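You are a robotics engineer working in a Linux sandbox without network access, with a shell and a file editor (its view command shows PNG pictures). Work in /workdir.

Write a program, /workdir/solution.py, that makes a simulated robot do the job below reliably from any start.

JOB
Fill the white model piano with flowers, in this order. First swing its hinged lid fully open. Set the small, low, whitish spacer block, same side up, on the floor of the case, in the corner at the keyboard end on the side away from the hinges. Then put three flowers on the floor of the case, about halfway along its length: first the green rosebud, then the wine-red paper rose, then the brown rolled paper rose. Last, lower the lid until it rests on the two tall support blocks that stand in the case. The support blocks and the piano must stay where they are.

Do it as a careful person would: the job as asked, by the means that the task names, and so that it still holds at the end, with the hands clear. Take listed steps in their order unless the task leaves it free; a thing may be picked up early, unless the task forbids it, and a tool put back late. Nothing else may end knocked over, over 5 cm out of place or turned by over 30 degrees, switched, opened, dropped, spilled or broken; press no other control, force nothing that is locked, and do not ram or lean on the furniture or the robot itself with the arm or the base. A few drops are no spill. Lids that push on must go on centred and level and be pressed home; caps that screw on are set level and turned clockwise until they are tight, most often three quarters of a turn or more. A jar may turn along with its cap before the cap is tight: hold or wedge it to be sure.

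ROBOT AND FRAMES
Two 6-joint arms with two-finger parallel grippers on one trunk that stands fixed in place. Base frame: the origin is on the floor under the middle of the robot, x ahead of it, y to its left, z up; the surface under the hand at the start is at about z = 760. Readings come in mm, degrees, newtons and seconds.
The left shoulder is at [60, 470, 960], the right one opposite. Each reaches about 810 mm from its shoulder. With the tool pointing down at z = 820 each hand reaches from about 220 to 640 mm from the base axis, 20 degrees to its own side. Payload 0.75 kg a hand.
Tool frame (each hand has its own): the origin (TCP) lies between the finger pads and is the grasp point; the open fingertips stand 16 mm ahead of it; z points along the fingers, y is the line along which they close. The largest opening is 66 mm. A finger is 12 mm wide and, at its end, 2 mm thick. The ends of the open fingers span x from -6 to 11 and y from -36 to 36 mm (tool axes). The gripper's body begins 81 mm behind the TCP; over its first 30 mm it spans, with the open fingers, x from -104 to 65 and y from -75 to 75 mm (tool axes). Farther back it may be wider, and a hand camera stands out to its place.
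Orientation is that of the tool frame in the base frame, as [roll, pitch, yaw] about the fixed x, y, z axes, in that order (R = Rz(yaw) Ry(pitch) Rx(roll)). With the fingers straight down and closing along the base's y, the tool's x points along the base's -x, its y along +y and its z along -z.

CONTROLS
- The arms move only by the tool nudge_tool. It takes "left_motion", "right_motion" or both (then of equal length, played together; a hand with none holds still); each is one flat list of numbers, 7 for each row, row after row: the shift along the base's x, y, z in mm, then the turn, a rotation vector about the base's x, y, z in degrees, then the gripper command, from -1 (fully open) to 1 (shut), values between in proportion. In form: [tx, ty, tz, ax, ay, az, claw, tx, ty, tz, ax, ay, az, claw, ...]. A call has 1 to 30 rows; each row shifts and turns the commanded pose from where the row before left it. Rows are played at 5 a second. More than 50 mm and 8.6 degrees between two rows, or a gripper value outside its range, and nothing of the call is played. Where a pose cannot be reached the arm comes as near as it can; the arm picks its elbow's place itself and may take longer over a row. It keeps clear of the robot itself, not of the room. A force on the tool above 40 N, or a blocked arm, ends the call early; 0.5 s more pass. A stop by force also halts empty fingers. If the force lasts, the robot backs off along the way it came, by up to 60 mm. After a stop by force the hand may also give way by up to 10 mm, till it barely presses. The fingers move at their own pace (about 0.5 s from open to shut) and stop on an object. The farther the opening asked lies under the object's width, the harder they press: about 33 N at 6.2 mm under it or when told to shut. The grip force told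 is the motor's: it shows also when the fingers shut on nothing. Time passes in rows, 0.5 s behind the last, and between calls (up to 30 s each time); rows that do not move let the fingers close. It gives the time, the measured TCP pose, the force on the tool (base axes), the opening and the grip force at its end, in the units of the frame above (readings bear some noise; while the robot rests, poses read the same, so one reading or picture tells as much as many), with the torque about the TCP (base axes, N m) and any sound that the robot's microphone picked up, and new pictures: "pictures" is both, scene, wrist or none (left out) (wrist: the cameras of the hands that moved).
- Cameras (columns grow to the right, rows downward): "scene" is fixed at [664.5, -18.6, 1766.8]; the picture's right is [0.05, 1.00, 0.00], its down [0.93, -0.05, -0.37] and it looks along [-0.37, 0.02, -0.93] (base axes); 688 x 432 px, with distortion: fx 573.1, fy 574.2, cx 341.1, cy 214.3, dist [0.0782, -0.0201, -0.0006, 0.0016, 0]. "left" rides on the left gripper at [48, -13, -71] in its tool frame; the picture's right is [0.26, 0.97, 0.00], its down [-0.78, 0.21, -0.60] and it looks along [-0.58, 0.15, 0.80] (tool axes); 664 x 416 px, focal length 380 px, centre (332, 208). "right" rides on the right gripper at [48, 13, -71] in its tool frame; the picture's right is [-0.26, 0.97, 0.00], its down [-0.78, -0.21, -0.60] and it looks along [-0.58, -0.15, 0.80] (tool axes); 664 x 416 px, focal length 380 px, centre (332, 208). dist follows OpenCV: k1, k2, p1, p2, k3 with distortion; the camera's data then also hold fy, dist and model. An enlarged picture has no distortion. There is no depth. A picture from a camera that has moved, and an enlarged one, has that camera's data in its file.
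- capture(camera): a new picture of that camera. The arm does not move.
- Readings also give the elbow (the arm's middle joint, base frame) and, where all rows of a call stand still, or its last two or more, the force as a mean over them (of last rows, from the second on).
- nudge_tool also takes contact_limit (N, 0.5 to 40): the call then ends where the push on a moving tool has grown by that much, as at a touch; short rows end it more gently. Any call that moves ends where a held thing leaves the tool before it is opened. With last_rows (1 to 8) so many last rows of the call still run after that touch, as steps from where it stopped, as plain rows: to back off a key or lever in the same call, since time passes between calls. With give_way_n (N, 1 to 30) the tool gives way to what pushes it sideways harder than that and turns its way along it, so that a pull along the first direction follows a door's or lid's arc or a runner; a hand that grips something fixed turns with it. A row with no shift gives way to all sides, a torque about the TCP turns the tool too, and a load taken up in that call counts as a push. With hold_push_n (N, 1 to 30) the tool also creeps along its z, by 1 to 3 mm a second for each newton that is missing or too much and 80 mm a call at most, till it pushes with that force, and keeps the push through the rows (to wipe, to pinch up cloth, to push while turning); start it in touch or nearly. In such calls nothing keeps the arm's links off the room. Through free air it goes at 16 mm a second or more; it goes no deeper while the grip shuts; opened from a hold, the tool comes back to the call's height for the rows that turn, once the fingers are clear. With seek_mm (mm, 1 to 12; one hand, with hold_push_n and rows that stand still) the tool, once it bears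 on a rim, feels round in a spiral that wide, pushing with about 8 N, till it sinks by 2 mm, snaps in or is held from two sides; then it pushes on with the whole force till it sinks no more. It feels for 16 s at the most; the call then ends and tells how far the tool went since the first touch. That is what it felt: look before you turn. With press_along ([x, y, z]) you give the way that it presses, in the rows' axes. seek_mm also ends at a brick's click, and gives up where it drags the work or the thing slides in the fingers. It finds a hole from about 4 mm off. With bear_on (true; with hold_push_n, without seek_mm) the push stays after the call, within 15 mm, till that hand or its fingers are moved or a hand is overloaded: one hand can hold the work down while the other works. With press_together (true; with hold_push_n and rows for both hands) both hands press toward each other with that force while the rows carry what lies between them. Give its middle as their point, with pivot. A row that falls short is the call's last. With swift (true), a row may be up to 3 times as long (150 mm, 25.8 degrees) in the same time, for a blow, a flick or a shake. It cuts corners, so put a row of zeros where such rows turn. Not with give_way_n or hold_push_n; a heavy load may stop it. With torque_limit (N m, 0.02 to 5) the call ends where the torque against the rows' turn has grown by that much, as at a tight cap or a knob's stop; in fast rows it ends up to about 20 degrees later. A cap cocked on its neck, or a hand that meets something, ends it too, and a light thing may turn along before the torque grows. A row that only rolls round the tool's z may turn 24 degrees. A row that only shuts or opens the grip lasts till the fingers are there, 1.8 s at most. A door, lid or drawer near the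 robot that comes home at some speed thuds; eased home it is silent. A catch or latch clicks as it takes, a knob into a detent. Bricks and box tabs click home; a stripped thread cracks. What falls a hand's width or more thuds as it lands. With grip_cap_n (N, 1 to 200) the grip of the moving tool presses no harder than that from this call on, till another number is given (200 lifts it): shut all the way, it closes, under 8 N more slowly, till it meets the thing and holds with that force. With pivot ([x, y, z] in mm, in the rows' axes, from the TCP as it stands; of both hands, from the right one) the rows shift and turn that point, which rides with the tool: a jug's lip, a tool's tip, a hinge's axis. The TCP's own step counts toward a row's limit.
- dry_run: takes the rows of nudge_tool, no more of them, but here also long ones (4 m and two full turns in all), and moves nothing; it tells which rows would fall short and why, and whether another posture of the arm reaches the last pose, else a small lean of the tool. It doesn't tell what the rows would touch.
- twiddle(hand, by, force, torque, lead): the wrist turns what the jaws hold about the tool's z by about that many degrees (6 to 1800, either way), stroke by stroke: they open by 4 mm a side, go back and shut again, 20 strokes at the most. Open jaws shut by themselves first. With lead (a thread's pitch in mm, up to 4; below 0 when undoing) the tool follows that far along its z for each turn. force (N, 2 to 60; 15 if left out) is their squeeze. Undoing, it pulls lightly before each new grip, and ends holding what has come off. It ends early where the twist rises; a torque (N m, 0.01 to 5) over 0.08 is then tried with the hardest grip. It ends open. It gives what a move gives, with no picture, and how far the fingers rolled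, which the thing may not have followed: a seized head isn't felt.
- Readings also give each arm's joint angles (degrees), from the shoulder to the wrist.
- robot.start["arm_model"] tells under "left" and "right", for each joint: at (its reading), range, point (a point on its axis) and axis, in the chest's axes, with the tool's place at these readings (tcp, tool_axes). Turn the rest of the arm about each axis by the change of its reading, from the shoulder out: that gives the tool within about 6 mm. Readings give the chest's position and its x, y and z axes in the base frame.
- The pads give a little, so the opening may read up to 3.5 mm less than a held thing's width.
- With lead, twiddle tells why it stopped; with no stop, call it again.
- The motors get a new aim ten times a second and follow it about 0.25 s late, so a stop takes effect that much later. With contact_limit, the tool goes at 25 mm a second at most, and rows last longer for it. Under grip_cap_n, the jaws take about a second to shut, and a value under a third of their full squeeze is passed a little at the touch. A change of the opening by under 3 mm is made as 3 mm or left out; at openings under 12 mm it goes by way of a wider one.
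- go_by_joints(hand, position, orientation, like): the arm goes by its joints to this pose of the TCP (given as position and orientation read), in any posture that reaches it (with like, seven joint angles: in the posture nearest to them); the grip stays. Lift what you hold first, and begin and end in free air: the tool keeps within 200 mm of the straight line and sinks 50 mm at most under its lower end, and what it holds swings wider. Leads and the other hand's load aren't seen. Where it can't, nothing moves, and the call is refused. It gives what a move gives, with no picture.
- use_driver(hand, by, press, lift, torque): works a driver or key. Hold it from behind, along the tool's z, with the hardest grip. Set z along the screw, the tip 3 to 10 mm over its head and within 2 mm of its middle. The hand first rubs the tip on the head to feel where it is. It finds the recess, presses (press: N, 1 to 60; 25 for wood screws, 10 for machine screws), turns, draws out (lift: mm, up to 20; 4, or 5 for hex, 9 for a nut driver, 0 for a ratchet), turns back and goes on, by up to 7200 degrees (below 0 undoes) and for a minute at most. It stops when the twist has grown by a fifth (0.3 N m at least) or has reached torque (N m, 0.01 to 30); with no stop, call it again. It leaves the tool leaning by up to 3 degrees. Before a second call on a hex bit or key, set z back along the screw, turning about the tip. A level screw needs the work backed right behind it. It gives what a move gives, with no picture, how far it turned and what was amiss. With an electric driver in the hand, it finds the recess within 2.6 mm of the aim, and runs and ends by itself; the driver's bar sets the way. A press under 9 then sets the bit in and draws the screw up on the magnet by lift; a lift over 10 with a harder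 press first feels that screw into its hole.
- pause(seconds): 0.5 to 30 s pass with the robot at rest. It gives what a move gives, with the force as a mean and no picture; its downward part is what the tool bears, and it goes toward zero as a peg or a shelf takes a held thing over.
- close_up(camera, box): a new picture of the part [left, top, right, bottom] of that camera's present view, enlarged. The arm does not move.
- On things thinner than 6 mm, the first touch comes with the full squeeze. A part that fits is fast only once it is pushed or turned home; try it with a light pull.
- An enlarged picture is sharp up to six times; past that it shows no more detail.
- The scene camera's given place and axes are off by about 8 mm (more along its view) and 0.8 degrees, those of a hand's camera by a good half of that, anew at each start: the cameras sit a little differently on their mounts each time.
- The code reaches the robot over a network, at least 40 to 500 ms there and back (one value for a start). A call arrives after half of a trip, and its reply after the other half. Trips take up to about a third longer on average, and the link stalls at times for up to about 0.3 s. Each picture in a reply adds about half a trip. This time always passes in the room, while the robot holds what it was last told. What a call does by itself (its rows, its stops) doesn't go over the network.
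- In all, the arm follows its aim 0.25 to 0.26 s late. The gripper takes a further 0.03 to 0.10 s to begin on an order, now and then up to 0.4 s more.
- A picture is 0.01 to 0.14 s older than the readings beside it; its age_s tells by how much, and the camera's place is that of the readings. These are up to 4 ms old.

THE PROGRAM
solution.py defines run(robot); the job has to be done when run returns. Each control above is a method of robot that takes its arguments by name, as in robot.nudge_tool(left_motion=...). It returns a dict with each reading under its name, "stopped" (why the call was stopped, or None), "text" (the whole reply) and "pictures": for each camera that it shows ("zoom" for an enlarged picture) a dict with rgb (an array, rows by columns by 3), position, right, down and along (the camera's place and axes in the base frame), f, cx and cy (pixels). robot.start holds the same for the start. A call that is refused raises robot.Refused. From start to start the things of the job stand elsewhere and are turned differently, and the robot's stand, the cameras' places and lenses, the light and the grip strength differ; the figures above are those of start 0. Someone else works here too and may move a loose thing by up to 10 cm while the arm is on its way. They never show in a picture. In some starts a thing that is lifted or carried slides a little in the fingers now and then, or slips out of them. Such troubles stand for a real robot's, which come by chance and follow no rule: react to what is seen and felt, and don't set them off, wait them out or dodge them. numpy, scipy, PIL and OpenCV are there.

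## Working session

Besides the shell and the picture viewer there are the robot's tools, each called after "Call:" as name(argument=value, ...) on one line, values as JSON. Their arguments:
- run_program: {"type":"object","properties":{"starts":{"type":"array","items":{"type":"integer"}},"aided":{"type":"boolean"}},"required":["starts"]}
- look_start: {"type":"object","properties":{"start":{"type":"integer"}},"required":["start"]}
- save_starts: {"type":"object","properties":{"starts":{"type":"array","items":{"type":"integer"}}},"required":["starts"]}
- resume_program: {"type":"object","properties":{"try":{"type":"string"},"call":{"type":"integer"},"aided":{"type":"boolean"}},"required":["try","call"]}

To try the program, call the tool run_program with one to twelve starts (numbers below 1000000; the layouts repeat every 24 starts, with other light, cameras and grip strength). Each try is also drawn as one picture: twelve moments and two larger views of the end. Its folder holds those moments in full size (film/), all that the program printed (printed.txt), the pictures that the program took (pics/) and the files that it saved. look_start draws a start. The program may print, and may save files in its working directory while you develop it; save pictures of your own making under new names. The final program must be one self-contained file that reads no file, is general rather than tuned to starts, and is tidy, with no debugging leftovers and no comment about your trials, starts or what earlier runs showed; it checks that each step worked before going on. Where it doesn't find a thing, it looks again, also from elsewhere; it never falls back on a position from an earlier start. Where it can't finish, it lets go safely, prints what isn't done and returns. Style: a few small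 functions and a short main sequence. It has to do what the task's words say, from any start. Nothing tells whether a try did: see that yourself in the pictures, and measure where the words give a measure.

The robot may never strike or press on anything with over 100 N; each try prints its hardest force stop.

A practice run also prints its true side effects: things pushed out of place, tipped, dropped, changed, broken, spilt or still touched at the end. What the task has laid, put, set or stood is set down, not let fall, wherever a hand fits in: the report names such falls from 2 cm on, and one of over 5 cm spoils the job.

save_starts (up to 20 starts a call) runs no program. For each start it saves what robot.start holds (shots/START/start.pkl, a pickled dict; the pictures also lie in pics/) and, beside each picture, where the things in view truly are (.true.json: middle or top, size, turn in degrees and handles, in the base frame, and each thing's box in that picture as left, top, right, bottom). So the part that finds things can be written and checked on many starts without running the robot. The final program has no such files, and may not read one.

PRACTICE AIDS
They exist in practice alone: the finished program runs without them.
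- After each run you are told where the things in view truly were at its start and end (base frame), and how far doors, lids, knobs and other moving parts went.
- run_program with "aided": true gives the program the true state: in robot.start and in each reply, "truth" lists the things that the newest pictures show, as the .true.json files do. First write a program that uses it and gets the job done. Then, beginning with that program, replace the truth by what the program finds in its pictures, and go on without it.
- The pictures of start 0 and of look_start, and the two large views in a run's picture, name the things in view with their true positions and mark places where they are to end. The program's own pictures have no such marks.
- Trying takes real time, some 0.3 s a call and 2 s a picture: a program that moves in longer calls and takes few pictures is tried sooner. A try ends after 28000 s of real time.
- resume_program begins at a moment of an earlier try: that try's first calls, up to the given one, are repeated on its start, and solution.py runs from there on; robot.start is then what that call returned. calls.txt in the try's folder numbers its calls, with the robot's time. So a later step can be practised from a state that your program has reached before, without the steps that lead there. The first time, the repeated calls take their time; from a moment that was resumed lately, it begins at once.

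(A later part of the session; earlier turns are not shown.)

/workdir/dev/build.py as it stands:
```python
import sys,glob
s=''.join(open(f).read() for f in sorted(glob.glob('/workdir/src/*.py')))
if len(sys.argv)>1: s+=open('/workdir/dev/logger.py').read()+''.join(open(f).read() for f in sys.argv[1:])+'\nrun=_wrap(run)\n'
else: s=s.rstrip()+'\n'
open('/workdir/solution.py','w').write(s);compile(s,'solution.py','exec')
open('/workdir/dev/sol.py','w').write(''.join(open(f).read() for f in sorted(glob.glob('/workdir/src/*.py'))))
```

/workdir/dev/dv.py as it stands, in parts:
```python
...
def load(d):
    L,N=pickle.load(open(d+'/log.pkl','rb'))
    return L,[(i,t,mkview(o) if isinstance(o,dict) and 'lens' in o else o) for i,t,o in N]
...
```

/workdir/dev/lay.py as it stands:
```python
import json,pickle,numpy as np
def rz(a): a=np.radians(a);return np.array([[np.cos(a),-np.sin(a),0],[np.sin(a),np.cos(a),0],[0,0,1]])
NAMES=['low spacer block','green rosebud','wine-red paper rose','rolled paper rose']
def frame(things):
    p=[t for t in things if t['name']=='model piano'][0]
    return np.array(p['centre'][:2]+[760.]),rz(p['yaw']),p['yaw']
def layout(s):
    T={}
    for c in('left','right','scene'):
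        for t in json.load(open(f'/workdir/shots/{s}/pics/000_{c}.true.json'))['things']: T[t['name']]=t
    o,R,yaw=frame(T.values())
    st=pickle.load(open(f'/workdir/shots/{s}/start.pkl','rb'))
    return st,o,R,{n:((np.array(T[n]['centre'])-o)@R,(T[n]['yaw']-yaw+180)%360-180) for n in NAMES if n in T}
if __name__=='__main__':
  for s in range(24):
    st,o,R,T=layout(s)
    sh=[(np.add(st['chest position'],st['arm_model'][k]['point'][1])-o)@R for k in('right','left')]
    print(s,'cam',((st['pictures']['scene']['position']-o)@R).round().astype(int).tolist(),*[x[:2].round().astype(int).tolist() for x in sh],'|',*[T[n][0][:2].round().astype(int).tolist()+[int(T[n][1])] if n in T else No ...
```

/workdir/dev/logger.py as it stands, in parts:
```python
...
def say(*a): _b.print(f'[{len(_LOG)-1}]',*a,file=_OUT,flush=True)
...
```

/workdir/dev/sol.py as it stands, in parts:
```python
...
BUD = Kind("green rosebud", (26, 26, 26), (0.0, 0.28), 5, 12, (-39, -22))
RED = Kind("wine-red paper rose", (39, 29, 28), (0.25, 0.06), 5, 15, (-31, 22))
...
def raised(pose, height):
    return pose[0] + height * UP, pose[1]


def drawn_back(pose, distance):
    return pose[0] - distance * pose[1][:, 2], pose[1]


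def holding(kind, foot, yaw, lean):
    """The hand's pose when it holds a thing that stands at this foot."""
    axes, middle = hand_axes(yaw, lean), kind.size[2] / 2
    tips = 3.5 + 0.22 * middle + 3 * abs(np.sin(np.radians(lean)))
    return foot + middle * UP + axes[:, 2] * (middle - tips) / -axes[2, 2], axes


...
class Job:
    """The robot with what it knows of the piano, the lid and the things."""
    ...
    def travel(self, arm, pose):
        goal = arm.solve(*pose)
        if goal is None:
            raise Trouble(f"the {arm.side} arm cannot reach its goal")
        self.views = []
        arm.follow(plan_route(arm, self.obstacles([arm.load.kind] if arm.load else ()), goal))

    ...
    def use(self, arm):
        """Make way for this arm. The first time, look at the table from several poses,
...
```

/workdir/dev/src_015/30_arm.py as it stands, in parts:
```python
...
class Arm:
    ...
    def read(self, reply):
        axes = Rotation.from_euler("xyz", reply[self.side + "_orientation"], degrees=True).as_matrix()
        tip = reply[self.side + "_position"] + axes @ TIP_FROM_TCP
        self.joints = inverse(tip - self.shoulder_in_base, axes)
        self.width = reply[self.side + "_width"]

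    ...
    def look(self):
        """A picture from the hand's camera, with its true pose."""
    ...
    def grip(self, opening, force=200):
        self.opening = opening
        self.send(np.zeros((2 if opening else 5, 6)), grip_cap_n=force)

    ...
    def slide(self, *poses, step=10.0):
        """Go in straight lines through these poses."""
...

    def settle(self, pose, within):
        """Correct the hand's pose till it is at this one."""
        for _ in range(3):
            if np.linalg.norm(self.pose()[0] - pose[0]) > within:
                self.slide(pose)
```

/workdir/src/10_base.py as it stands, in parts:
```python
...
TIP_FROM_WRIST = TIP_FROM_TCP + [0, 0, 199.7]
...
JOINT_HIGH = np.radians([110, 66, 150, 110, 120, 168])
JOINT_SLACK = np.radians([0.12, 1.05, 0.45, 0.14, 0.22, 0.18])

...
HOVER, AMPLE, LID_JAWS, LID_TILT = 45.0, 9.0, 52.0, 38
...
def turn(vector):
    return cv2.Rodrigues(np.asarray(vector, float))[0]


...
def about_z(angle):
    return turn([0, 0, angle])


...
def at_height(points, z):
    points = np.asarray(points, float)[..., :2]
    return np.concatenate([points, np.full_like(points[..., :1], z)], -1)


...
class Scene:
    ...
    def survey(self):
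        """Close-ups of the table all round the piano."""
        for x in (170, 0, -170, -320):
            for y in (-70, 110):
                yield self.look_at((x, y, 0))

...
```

Call:
run_program(starts=[5,7,12], aided=true)

```text
start 5: the program ran to its end; ended at 439 s after 220 calls; force stops 0; side effects: none; picture: runs/017_start5/film.png
truly, at the start (base frame, mm): piano lid middle [534.0, -33.0, 873.0], turned to 11.9 degrees (shut 12.0, open 96.0); low spacer block middle [485.0, -165.0, 768.0], turned 101.0 degrees; piano case front corner top [450.0, -32.0, 835.0], turned -135.0 degrees; green rosebud middle [368.0, -47.0, 773.0], turned 15.0 degrees; piano case top [549.0, -22.0, 835.0], turned -135.0 degrees; wine-red paper rose middle [441.0, -124.0, 774.0], turned 103.0 degrees; rolled paper rose middle [578.0, 168.0, 768.0], turned 41.0 degrees; tall support block middle [480.0, -3.0, 853.0], turned -135.0 degrees; tall support block middle [566.0, -88.0, 853.0], turned -135.0 degrees; model piano middle [523.0, -42.0, 808.0], turned -135.0 degrees
truly, at the end (base frame, mm): piano lid middle [534.0, -33.0, 873.0], turned to 11.9 degrees (shut 12.0, open 96.0); low spacer block middle [485.0, -165.0, 768.0], turned 101.0 degrees; green rosebud middle [368.0, -47.0, 773.0], turned 15.0 degrees; piano case top [549.0, -22.0, 835.0], turned -135.0 degrees; wine-red paper rose middle [441.0, -124.0, 774.0], turned 103.0 degrees; rolled paper rose middle [578.0, 168.0, 768.0], turned 41.0 degrees; sponge middle [682.0, -449.0, 776.0]; brush water glass middle [799.0, -544.0, 808.0], turned -135.0 degrees; art brush middle [717.0, -372.0, 765.0], turned -45.0 degrees; art brush middle [737.0, -352.0, 765.0], turned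 -45.0 degrees; art brush middle [757.0, -332.0, 765.0], turned -45.0 degrees; sanding block middle [566.0, -325.0, 775.0], turned -45.0 degrees; large wooden heart middle [777.0, -225.0, 761.0], turned -130.0 degrees; brush pot middle [962.0, -537.0, 815.0], turned -135.0 degrees; china paint dish middle [933.0, -368.0, 772.0], turned -135.0 degrees; piece of cream muslin middle [484.0, -686.0, 860.0], its own corners [[508.0, -564.0, 861.0], [364.0, -699.0, 861.0], [457.0, -802.0, 861.0], [601.0, -668.0, 861.0]], 100% lying open
truly, parts that move: piano lid turns from 12 (shut) to 96 (open) degrees: 11.9 at the start, 11.9 to 11.9 on the way, 11.9 at the end

start 7: the program ran to its end; ended at 453 s after 220 calls; force stops 0; side effects: none; picture: runs/017_start7/film.png
truly, at the start (base frame, mm): piano lid middle [499.0, -68.0, 873.0], turned to 11.9 degrees (shut 12.0, open 96.0); low spacer block middle [412.0, -200.0, 768.0], turned 109.0 degrees; piano case front corner top [415.0, -68.0, 835.0], turned -135.0 degrees; green rosebud middle [288.0, -69.0, 773.0], turned -156.0 degrees; piano case top [513.0, -57.0, 835.0], turned -135.0 degrees; wine-red paper rose middle [368.0, -162.0, 774.0], turned 10.0 degrees; rolled paper rose middle [524.0, 97.0, 768.0], turned 65.0 degrees; tall support block middle [445.0, -38.0, 853.0], turned -135.0 degrees; tall support block middle [530.0, -124.0, 853.0], turned -135.0 degrees; model piano middle [488.0, -78.0, 808.0], turned -135.0 degrees; sanding block middle [530.0, -361.0, 775.0], turned -45.0 degrees
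truly, at the end (base frame, mm): piano lid middle [499.0, -68.0, 873.0], turned to 11.9 degrees (shut 12.0, open 96.0); low spacer block middle [412.0, -200.0, 768.0], turned 109.0 degrees; green rosebud middle [288.0, -69.0, 773.0], turned -156.0 degrees; piano case top [513.0, -57.0, 835.0], turned -135.0 degrees; wine-red paper rose middle [368.0, -162.0, 774.0], turned 10.0 degrees; rolled paper rose middle [524.0, 97.0, 768.0], turned 65.0 degrees; sponge middle [647.0, -484.0, 776.0]; art brush middle [682.0, -407.0, 765.0], turned -45.0 degrees; brush water glass middle [764.0, -580.0, 808.0], turned -135.0 degrees; sanding block middle [530.0, -361.0, 775.0], turned -45.0 degrees; china paint dish middle [898.0, -403.0, 772.0], turned -135.0 degrees; brush pot middle [926.0, -573.0, 815.0], turned -135.0 degrees; lid middle [990.0, -495.0, 824.0], turned -135.0 degrees; wide daylight lamp switch middle [903.0, -663.0, 794.0], turned to 14.0 degrees (shut -14.0, open 14.0); tall support block middle [445.0, -38.0, 853.0], turned -135.0 degrees; gesso jar middle [990.0, -495.0, 794.0], turned -135.0 degrees
truly, parts that move: piano lid turns from 12 (shut) to 96 (open) degrees: 11.9 at the start, 11.9 to 11.9 on the way, 11.9 at the end; wide daylight lamp switch turns from -14 (shut) to 14 (open) degrees: 14 at the start, 14 to 14 on the way, 14 at the end

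start 12: the program ran to its end; ended at 419 s after 220 calls; force stops 0; side effects: none; picture: runs/017_start12/film.png
truly, at the start (base frame, mm): piano lid middle [499.0, -68.0, 873.0], turned to 11.9 degrees (shut 12.0, open 96.0); low spacer block middle [373.0, -131.0, 768.0], turned -86.0 degrees; piano case front corner top [415.0, -68.0, 835.0], turned -135.0 degrees; green rosebud middle [313.0, -61.0, 773.0], turned -33.0 degrees; piano case top [513.0, -57.0, 835.0], turned -135.0 degrees; wine-red paper rose middle [405.0, -191.0, 774.0], turned -153.0 degrees; rolled paper rose middle [580.0, 34.0, 768.0], turned 156.0 degrees; tall support block middle [445.0, -38.0, 853.0], turned -135.0 degrees; tall support block middle [530.0, -124.0, 853.0], turned -135.0 degrees; model piano middle [488.0, -78.0, 808.0], turned -135.0 degrees
truly, at the end (base frame, mm): piano lid middle [499.0, -68.0, 873.0], turned to 11.9 degrees (shut 12.0, open 96.0); low spacer block middle [373.0, -131.0, 768.0], turned -86.0 degrees; green rosebud middle [313.0, -61.0, 773.0], turned -33.0 degrees; piano case top [513.0, -57.0, 835.0], turned -135.0 degrees; wine-red paper rose middle [405.0, -191.0, 774.0], turned -153.0 degrees; rolled paper rose middle [580.0, 34.0, 768.0], turned 156.0 degrees; brush water glass middle [764.0, -580.0, 808.0], turned -135.0 degrees; china paint dish middle [898.0, -403.0, 772.0], turned -135.0 degrees; brush pot middle [926.0, -573.0, 815.0], turned -135.0 degrees; lid middle [990.0, -495.0, 824.0], turned -135.0 degrees; wide daylight lamp switch middle [903.0, -662.0, 794.0], turned to 14.0 degrees (shut -14.0, open 14.0); gesso jar middle [990.0, -495.0, 794.0], turned -135.0 degrees; tall support block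 middle [445.0, -38.0, 853.0], turned -135.0 degrees; model piano middle [488.0, -78.0, 808.0], turned -135.0 degrees; wooden craft stick middle [682.0, -109.0, 761.0], turned -49.0 degrees; black fine-liner pen middle [890.0, -161.0, 765.0], turned 135.0 degrees
truly, parts that move: piano lid turns from 12 (shut) to 96 (open) degrees: 11.9 at the start, 11.9 to 11.9 on the way, 11.9 at the end; wide daylight lamp switch turns from -14 (shut) to 14 (open) degrees: 14 at the start, 14 to 14 on the way, 14 at the end
```

```bash
cd /workdir; python3 - <<'E'
import pickle,glob,numpy as np
np.set_printoptions(precision=1,suppress=True)
R=sum((pickle.load(open(f,'rb')) for f in glob.glob('runs/017*/R.pkl')),[])
for n in range(4):
    E=np.array([e for k,q,e in R if k==n]);d=np.linalg.norm(E,axis=2)
    print(n,'rms',np.sqrt((d**2).mean(0)),'max',d.max(0),'best-so-far p90',np.percentile(np.minimum.accumulate(d,1),90,axis=0),'mean0',E[:,0].mean(0),'xyz rms',np.sqrt((E[:,1:]**2).mean((0,1))))
E
```

```text
0 rms [2.9 2.9 2.6 2.4 2.7] max [7.1 7.4 7.4 5.8 7. ] best-so-far p90 [3.8 2.6 2.2 2.  1.7] mean0 [-0.5 -0.1 -0.4] xyz rms [1.1 0.7 2.3]
1 rms [3.2 2.5 2.2 2.3 2.9] max [ 6.8  6.6  4.4  6.5 10.2] best-so-far p90 [4.9 2.7 2.4 2.1 2.1] mean0 [0.4 0.1 1.1] xyz rms [0.9 1.  2.1]
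2 rms [3.6 2.8 2.4 2.9 3. ] max [11.4  8.4  6.7  6.8  7.6] best-so-far p90 [4.2 2.6 2.3 2.3 2.3] mean0 [ 0.7 -0.2  1.8] xyz rms [0.9 1.1 2.4]
3 rms [4.4 3.1 2.5 2.3 2.4] max [8.8 8.1 6.  6.3 6.4] best-so-far p90 [6.7 2.9 2.6 2.4 2. ] mean0 [ 0.8 -0.   3. ] xyz rms [0.9 0.8 2.3]
```

```bash
cd /workdir; python3 - <<'E'
p='src/30_arm.py';s=open(p).read()
a=s.index('    def settle(')
s=s[:a]+'''    def settle(self, pose, within):
        """Correct the hand's pose: roughly with the whole arm, which moves in jerks, then with the wrist alone."""
        for _ in range(5):
            place, axes = self.pose()
            x, y, depth = (pose[0] - place) @ axes
            if abs(depth) > within + 1.5 or np.hypot(x, y) > 7:
                self.slide(pose)
            elif np.hypot(x, y) > within:
                swivelled = axes @ turn(np.array([-y, x, 0]) / TIP_FROM_WRIST[2])
                self.slide((place + (swivelled - axes) @ TIP_FROM_WRIST, swivelled))


'''
open(p,'w').write(s)
p='src/10_base.py';s=open(p).read()
s=s.replace("[0.12, 1.05, 0.45, 0.14, 0.22, 0.18]","[0.1, 1.08, 0.35, 0.06, 0.14, 0.08]")
open(p,'w').write(s)
E
cat > dev/x6.py <<'E'

def truth(kind):
    p=[t for t in _LOG[0][2]['truth'] if t['name']=='model piano'][0]
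    for l in _LOG[::-1]:
        for t in l[2].get('truth') or []:
            if t['name']==kind.name: return (np.array(t['centre'])-[*p['centre'][:2],760])@about_z(np.radians(p['yaw'])),t['yaw']+135+90,t['tilt']
def run(robot):
    j=Job(robot);j.survey();a=j.main;j.use(a);x=round(truth(RED)[0][0])
    mode={139:0,144:1,136:2}.get(x,3);say('mode',mode,x)
    if mode<3: T=[(RED,tw,off,(0,25,25)[mode],(5,5,12)[mode]) for tw in(0,20,40,65,90) for off in(-6,-3,0,3,6)]
    else: T=[(BUD,0,off,lean,5) for lean in(0,-25) for off in(0,-3,3,-5,5,-7,7,-9,9)]
    home=at_height(truth(T[0][0])[0],0)
    for kind,tw,off,lean,force in T:
      try:
        c,yaw,_=truth(kind);foot=at_height(c,0);mid=30 if lean>=0 else 150
        hy=(yaw+tw-mid+90)%180+mid-90 if kind is RED else mid
        pose=holding(kind,foot,hy,lean);pose=pose[0]+off*at_height(pose[1][:,0],0)/np.cos(np.radians(lean))**2,pose[1]
        a.opening=52;j.things.pop(kind,0);j.travel(a,drawn_back(pose,HOVER));a.look()
        a.settle(drawn_back(pose,28),3);a.slide(drawn_back(pose,1),step=6);n=len(_LOG);a.settle(pose,1.2);n=len(_LOG)-n
        p,ax=a.pose();r0=(truth(kind)[0]-p)@ax;e=(p-pose[0])@ax
        a.grip(0,force);w=a.width;p,ax=a.pose();r1=(truth(kind)[0]-p)@ax;y1=truth(kind)[1]
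        res='held'
        try:
            a.slide(raised(pose,14),step=7)
            a.slide(raised(holding(kind,home,hy+25,lean),14),raised(holding(kind,home,hy-25,lean),14),raised(holding(kind,home,mid,lean),14),step=20)
        except Trouble as t: res='LOST '+str(t)[-70:-45]
        p,ax=a.pose();r2=(truth(kind)[0]-p)@ax
        say('R',tw,off,lean,'n',n,'e',e,'rel',r0,'w',w,'rel',r1,'tw',round((hy-y1+90)%180-90),res,a.width,r2,'tilt',truth(kind)[2])
        if res=='held': a.slide(holding(kind,home,mid,lean),step=4)
        a.grip(52);a.slide(raised(a.pose(),40))
      except Trouble as t: say('R',tw,off,t)
E
python3 dev/build.py dev/x6.py; cd dev; python3 lay.py | sed -n '8p;10p;13p;5p'
```

```text
4 cam [9, 169, 1023] [580, -26] [-85, -690] | [122, 71, 22] [145, -69, -163] [113, 13, -90] [-263, -117, 82]
7 cam [-68, 36, 986] [580, -26] [-85, -690] | [140, 33, -116] [135, -148, -21] [144, -25, 145] [-149, -98, -160]
9 cam [-258, -195, 1019] [580, -26] [-85, -690] | [111, 53, -38] [125, -98, 22] [136, -25, -110] [-281, -89, 88]
12 cam [76, 68, 999] [580, -26] [-85, -690] | [119, -44, 49] [112, -136, 102] [139, 21, -18] [-144, -14, -69]
```

Call:
run_program(starts=[12,7,9,10], aided=true)

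```text
start 12: the program ran to its end; ended at 675 s after 292 calls; force stops 0; side effects: none; picture: runs/018_start12/film.png
truly, at the start (base frame, mm): piano lid middle [499.0, -68.0, 873.0], turned to 11.9 degrees (shut 12.0, open 96.0); low spacer block middle [373.0, -131.0, 768.0], turned -86.0 degrees; piano case front corner top [415.0, -68.0, 835.0], turned -135.0 degrees; green rosebud middle [313.0, -61.0, 773.0], turned -33.0 degrees; piano case top [513.0, -57.0, 835.0], turned -135.0 degrees; wine-red paper rose middle [405.0, -191.0, 774.0], turned -153.0 degrees; rolled paper rose middle [580.0, 34.0, 768.0], turned 156.0 degrees; tall support block middle [445.0, -38.0, 853.0], turned -135.0 degrees; tall support block middle [530.0, -124.0, 853.0], turned -135.0 degrees; model piano middle [488.0, -78.0, 808.0], turned -135.0 degrees
truly, at the end (base frame, mm): piano lid middle [545.0, -48.0, 871.0], turned to 10.8 degrees (shut 12.0, open 96.0); low spacer block middle [373.0, -131.0, 768.0], turned -86.0 degrees; green rosebud middle [313.0, -61.0, 773.0], turned -33.0 degrees; piano case top [560.0, -37.0, 835.0], turned -139.0 degrees; wine-red paper rose middle [457.0, -171.0, 774.0], turned -92.0 degrees; rolled paper rose middle [580.0, 34.0, 768.0], turned 156.0 degrees; model piano middle [534.0, -56.0, 808.0], turned -139.0 degrees; tall support block middle [487.0, -18.0, 853.0], turned -139.0 degrees; wooden craft stick middle [682.0, -109.0, 761.0], turned -49.0 degrees; glass mixing mat middle [800.0, 3.0, 762.0], turned -135.0 degrees; black fine-liner pen middle [890.0, -161.0, 765.0], turned 135.0 degrees
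truly, parts that move: piano lid turns from 12 (shut) to 96 (open) degrees: 11.9 at the start, 10.3 to 11.9 on the way, 10.8 at the end

start 7: the program ran to its end; ended at 716 s after 311 calls; force stops 0; side effects: none; picture: runs/018_start7/film.png
truly, at the start (base frame, mm): piano lid middle [499.0, -68.0, 873.0], turned to 11.9 degrees (shut 12.0, open 96.0); low spacer block middle [412.0, -200.0, 768.0], turned 109.0 degrees; piano case front corner top [415.0, -68.0, 835.0], turned -135.0 degrees; green rosebud middle [288.0, -69.0, 773.0], turned -156.0 degrees; piano case top [513.0, -57.0, 835.0], turned -135.0 degrees; wine-red paper rose middle [368.0, -162.0, 774.0], turned 10.0 degrees; rolled paper rose middle [524.0, 97.0, 768.0], turned 65.0 degrees; tall support block middle [445.0, -38.0, 853.0], turned -135.0 degrees; tall support block middle [530.0, -124.0, 853.0], turned -135.0 degrees; model piano middle [488.0, -78.0, 808.0], turned -135.0 degrees; sanding block middle [530.0, -361.0, 775.0], turned -45.0 degrees
truly, at the end (base frame, mm): piano lid middle [502.0, -62.0, 873.0], turned to 11.9 degrees (shut 12.0, open 96.0); low spacer block middle [422.0, -210.0, 768.0], turned 122.0 degrees; piano case front corner top [418.0, -55.0, 835.0], turned -139.0 degrees; green rosebud middle [287.0, -68.0, 773.0], turned -158.0 degrees; piano case top [517.0, -51.0, 835.0], turned -139.0 degrees; wine-red paper rose middle [375.0, -141.0, 774.0], turned -104.0 degrees; rolled paper rose middle [524.0, 97.0, 768.0], turned 65.0 degrees; tall support block middle [450.0, -28.0, 853.0], turned -139.0 degrees; model piano middle [491.0, -70.0, 808.0], turned -139.0 degrees; tall support block middle [529.0, -120.0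, 853.0], turned -139.0 degrees; sanding block middle [530.0, -361.0, 775.0], turned -45.0 degrees
truly, parts that move: piano lid turns from 12 (shut) to 96 (open) degrees: 11.9 at the start, 11.9 to 12 on the way, 11.9 at the end

start 9: the program ran to its end; ended at 696 s after 255 calls; force stops 0; side effects: rose wine broken; picture: runs/018_start9/film.png
truly, at the start (base frame, mm): piano lid middle [499.0, -68.0, 873.0], turned to 11.9 degrees (shut 12.0, open 96.0); low spacer block middle [447.0, -194.0, 768.0], turned -173.0 degrees; piano case front corner top [415.0, -68.0, 835.0], turned -135.0 degrees; green rosebud middle [330.0, -97.0, 773.0], turned -113.0 degrees; piano case top [513.0, -57.0, 835.0], turned -135.0 degrees; wine-red paper rose middle [374.0, -156.0, 774.0], turned 115.0 degrees; rolled paper rose middle [624.0, 184.0, 768.0], turned -47.0 degrees; tall support block middle [445.0, -38.0, 853.0], turned -135.0 degrees; tall support block middle [530.0, -124.0, 853.0], turned -135.0 degrees; model piano middle [488.0, -78.0, 808.0], turned -135.0 degrees
truly, at the end (base frame, mm): piano lid middle [499.0, -61.0, 873.0], turned to 11.9 degrees (shut 12.0, open 96.0); low spacer block middle [447.0, -194.0, 768.0], turned -173.0 degrees; piano case front corner top [415.0, -54.0, 835.0], turned -140.0 degrees; green rosebud middle [315.0, -95.0, 773.0], turned -91.0 degrees; piano case top [514.0, -51.0, 835.0], turned -140.0 degrees; wine-red paper rose middle [376.0, -185.0, 764.0], turned -27.0 degrees; rolled paper rose middle [624.0, 184.0, 768.0], turned -47.0 degrees; tall support block middle [447.0, -26.0, 853.0], turned -140.0 degrees; model piano middle [487.0, -70.0, 808.0], turned -140.0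 degrees; tall support block middle [526.0, -119.0, 853.0], turned -140.0 degrees; sanding block middle [530.0, -361.0, 775.0], turned -45.0 degrees; wooden craft stick middle [682.0, -110.0, 761.0], turned -49.0 degrees; large wooden heart middle [741.0, -261.0, 761.0], turned -130.0 degrees; art brush middle [682.0, -407.0, 765.0], turned -45.0 degrees; art brush middle [701.0, -387.0, 765.0], turned -45.0 degrees; art brush middle [721.0, -368.0, 765.0], turned -45.0 degrees
truly, parts that move: piano lid turns from 12 (shut) to 96 (open) degrees: 11.9 at the start, 11.9 to 11.9 on the way, 11.9 at the end

start 10: the program ran to its end; ended at 470 s after 254 calls; force stops 0; side effects: bud green on the floor; picture: runs/018_start10/film.png
truly, at the start (base frame, mm): piano lid middle [499.0, -68.0, 873.0], turned to 11.9 degrees (shut 12.0, open 96.0); low spacer block middle [445.0, -198.0, 768.0], turned -105.0 degrees; green rosebud middle [289.0, -70.0, 773.0], turned -79.0 degrees; piano case top [513.0, -57.0, 835.0], turned -135.0 degrees; wine-red paper rose middle [368.0, -141.0, 774.0], turned -21.0 degrees; rolled paper rose middle [549.0, 187.0, 768.0], turned 19.0 degrees; tall support block middle [445.0, -38.0, 853.0], turned -135.0 degrees; tall support block middle [530.0, -124.0, 853.0], turned -135.0 degrees; model piano middle [488.0, -78.0, 808.0], turned -135.0 degrees; sanding block middle [530.0, -361.0, 775.0], turned -45.0 degrees
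truly, at the end (base frame, mm): piano lid middle [499.0, -68.0, 873.0], turned to 11.9 degrees (shut 12.0, open 96.0); low spacer block middle [445.0, -198.0, 768.0], turned -105.0 degrees; piano case top [513.0, -57.0, 835.0], turned -135.0 degrees; wine-red paper rose middle [368.0, -141.0, 774.0], turned -21.0 degrees; rolled paper rose middle [549.0, 187.0, 768.0], turned 19.0 degrees; tall support block middle [445.0, -38.0, 853.0], turned -135.0 degrees; model piano middle [488.0, -78.0, 808.0], turned -135.0 degrees; sanding block middle [530.0, -361.0, 775.0], turned -45.0 degrees; wooden craft stick middle [682.0, -110.0, 761.0], turned -49.0 degrees
truly, parts that move: piano lid turns from 12 (shut) to 96 (open) degrees: 11.9 at the start, 11.9 to 11.9 on the way, 11.9 at the end
```

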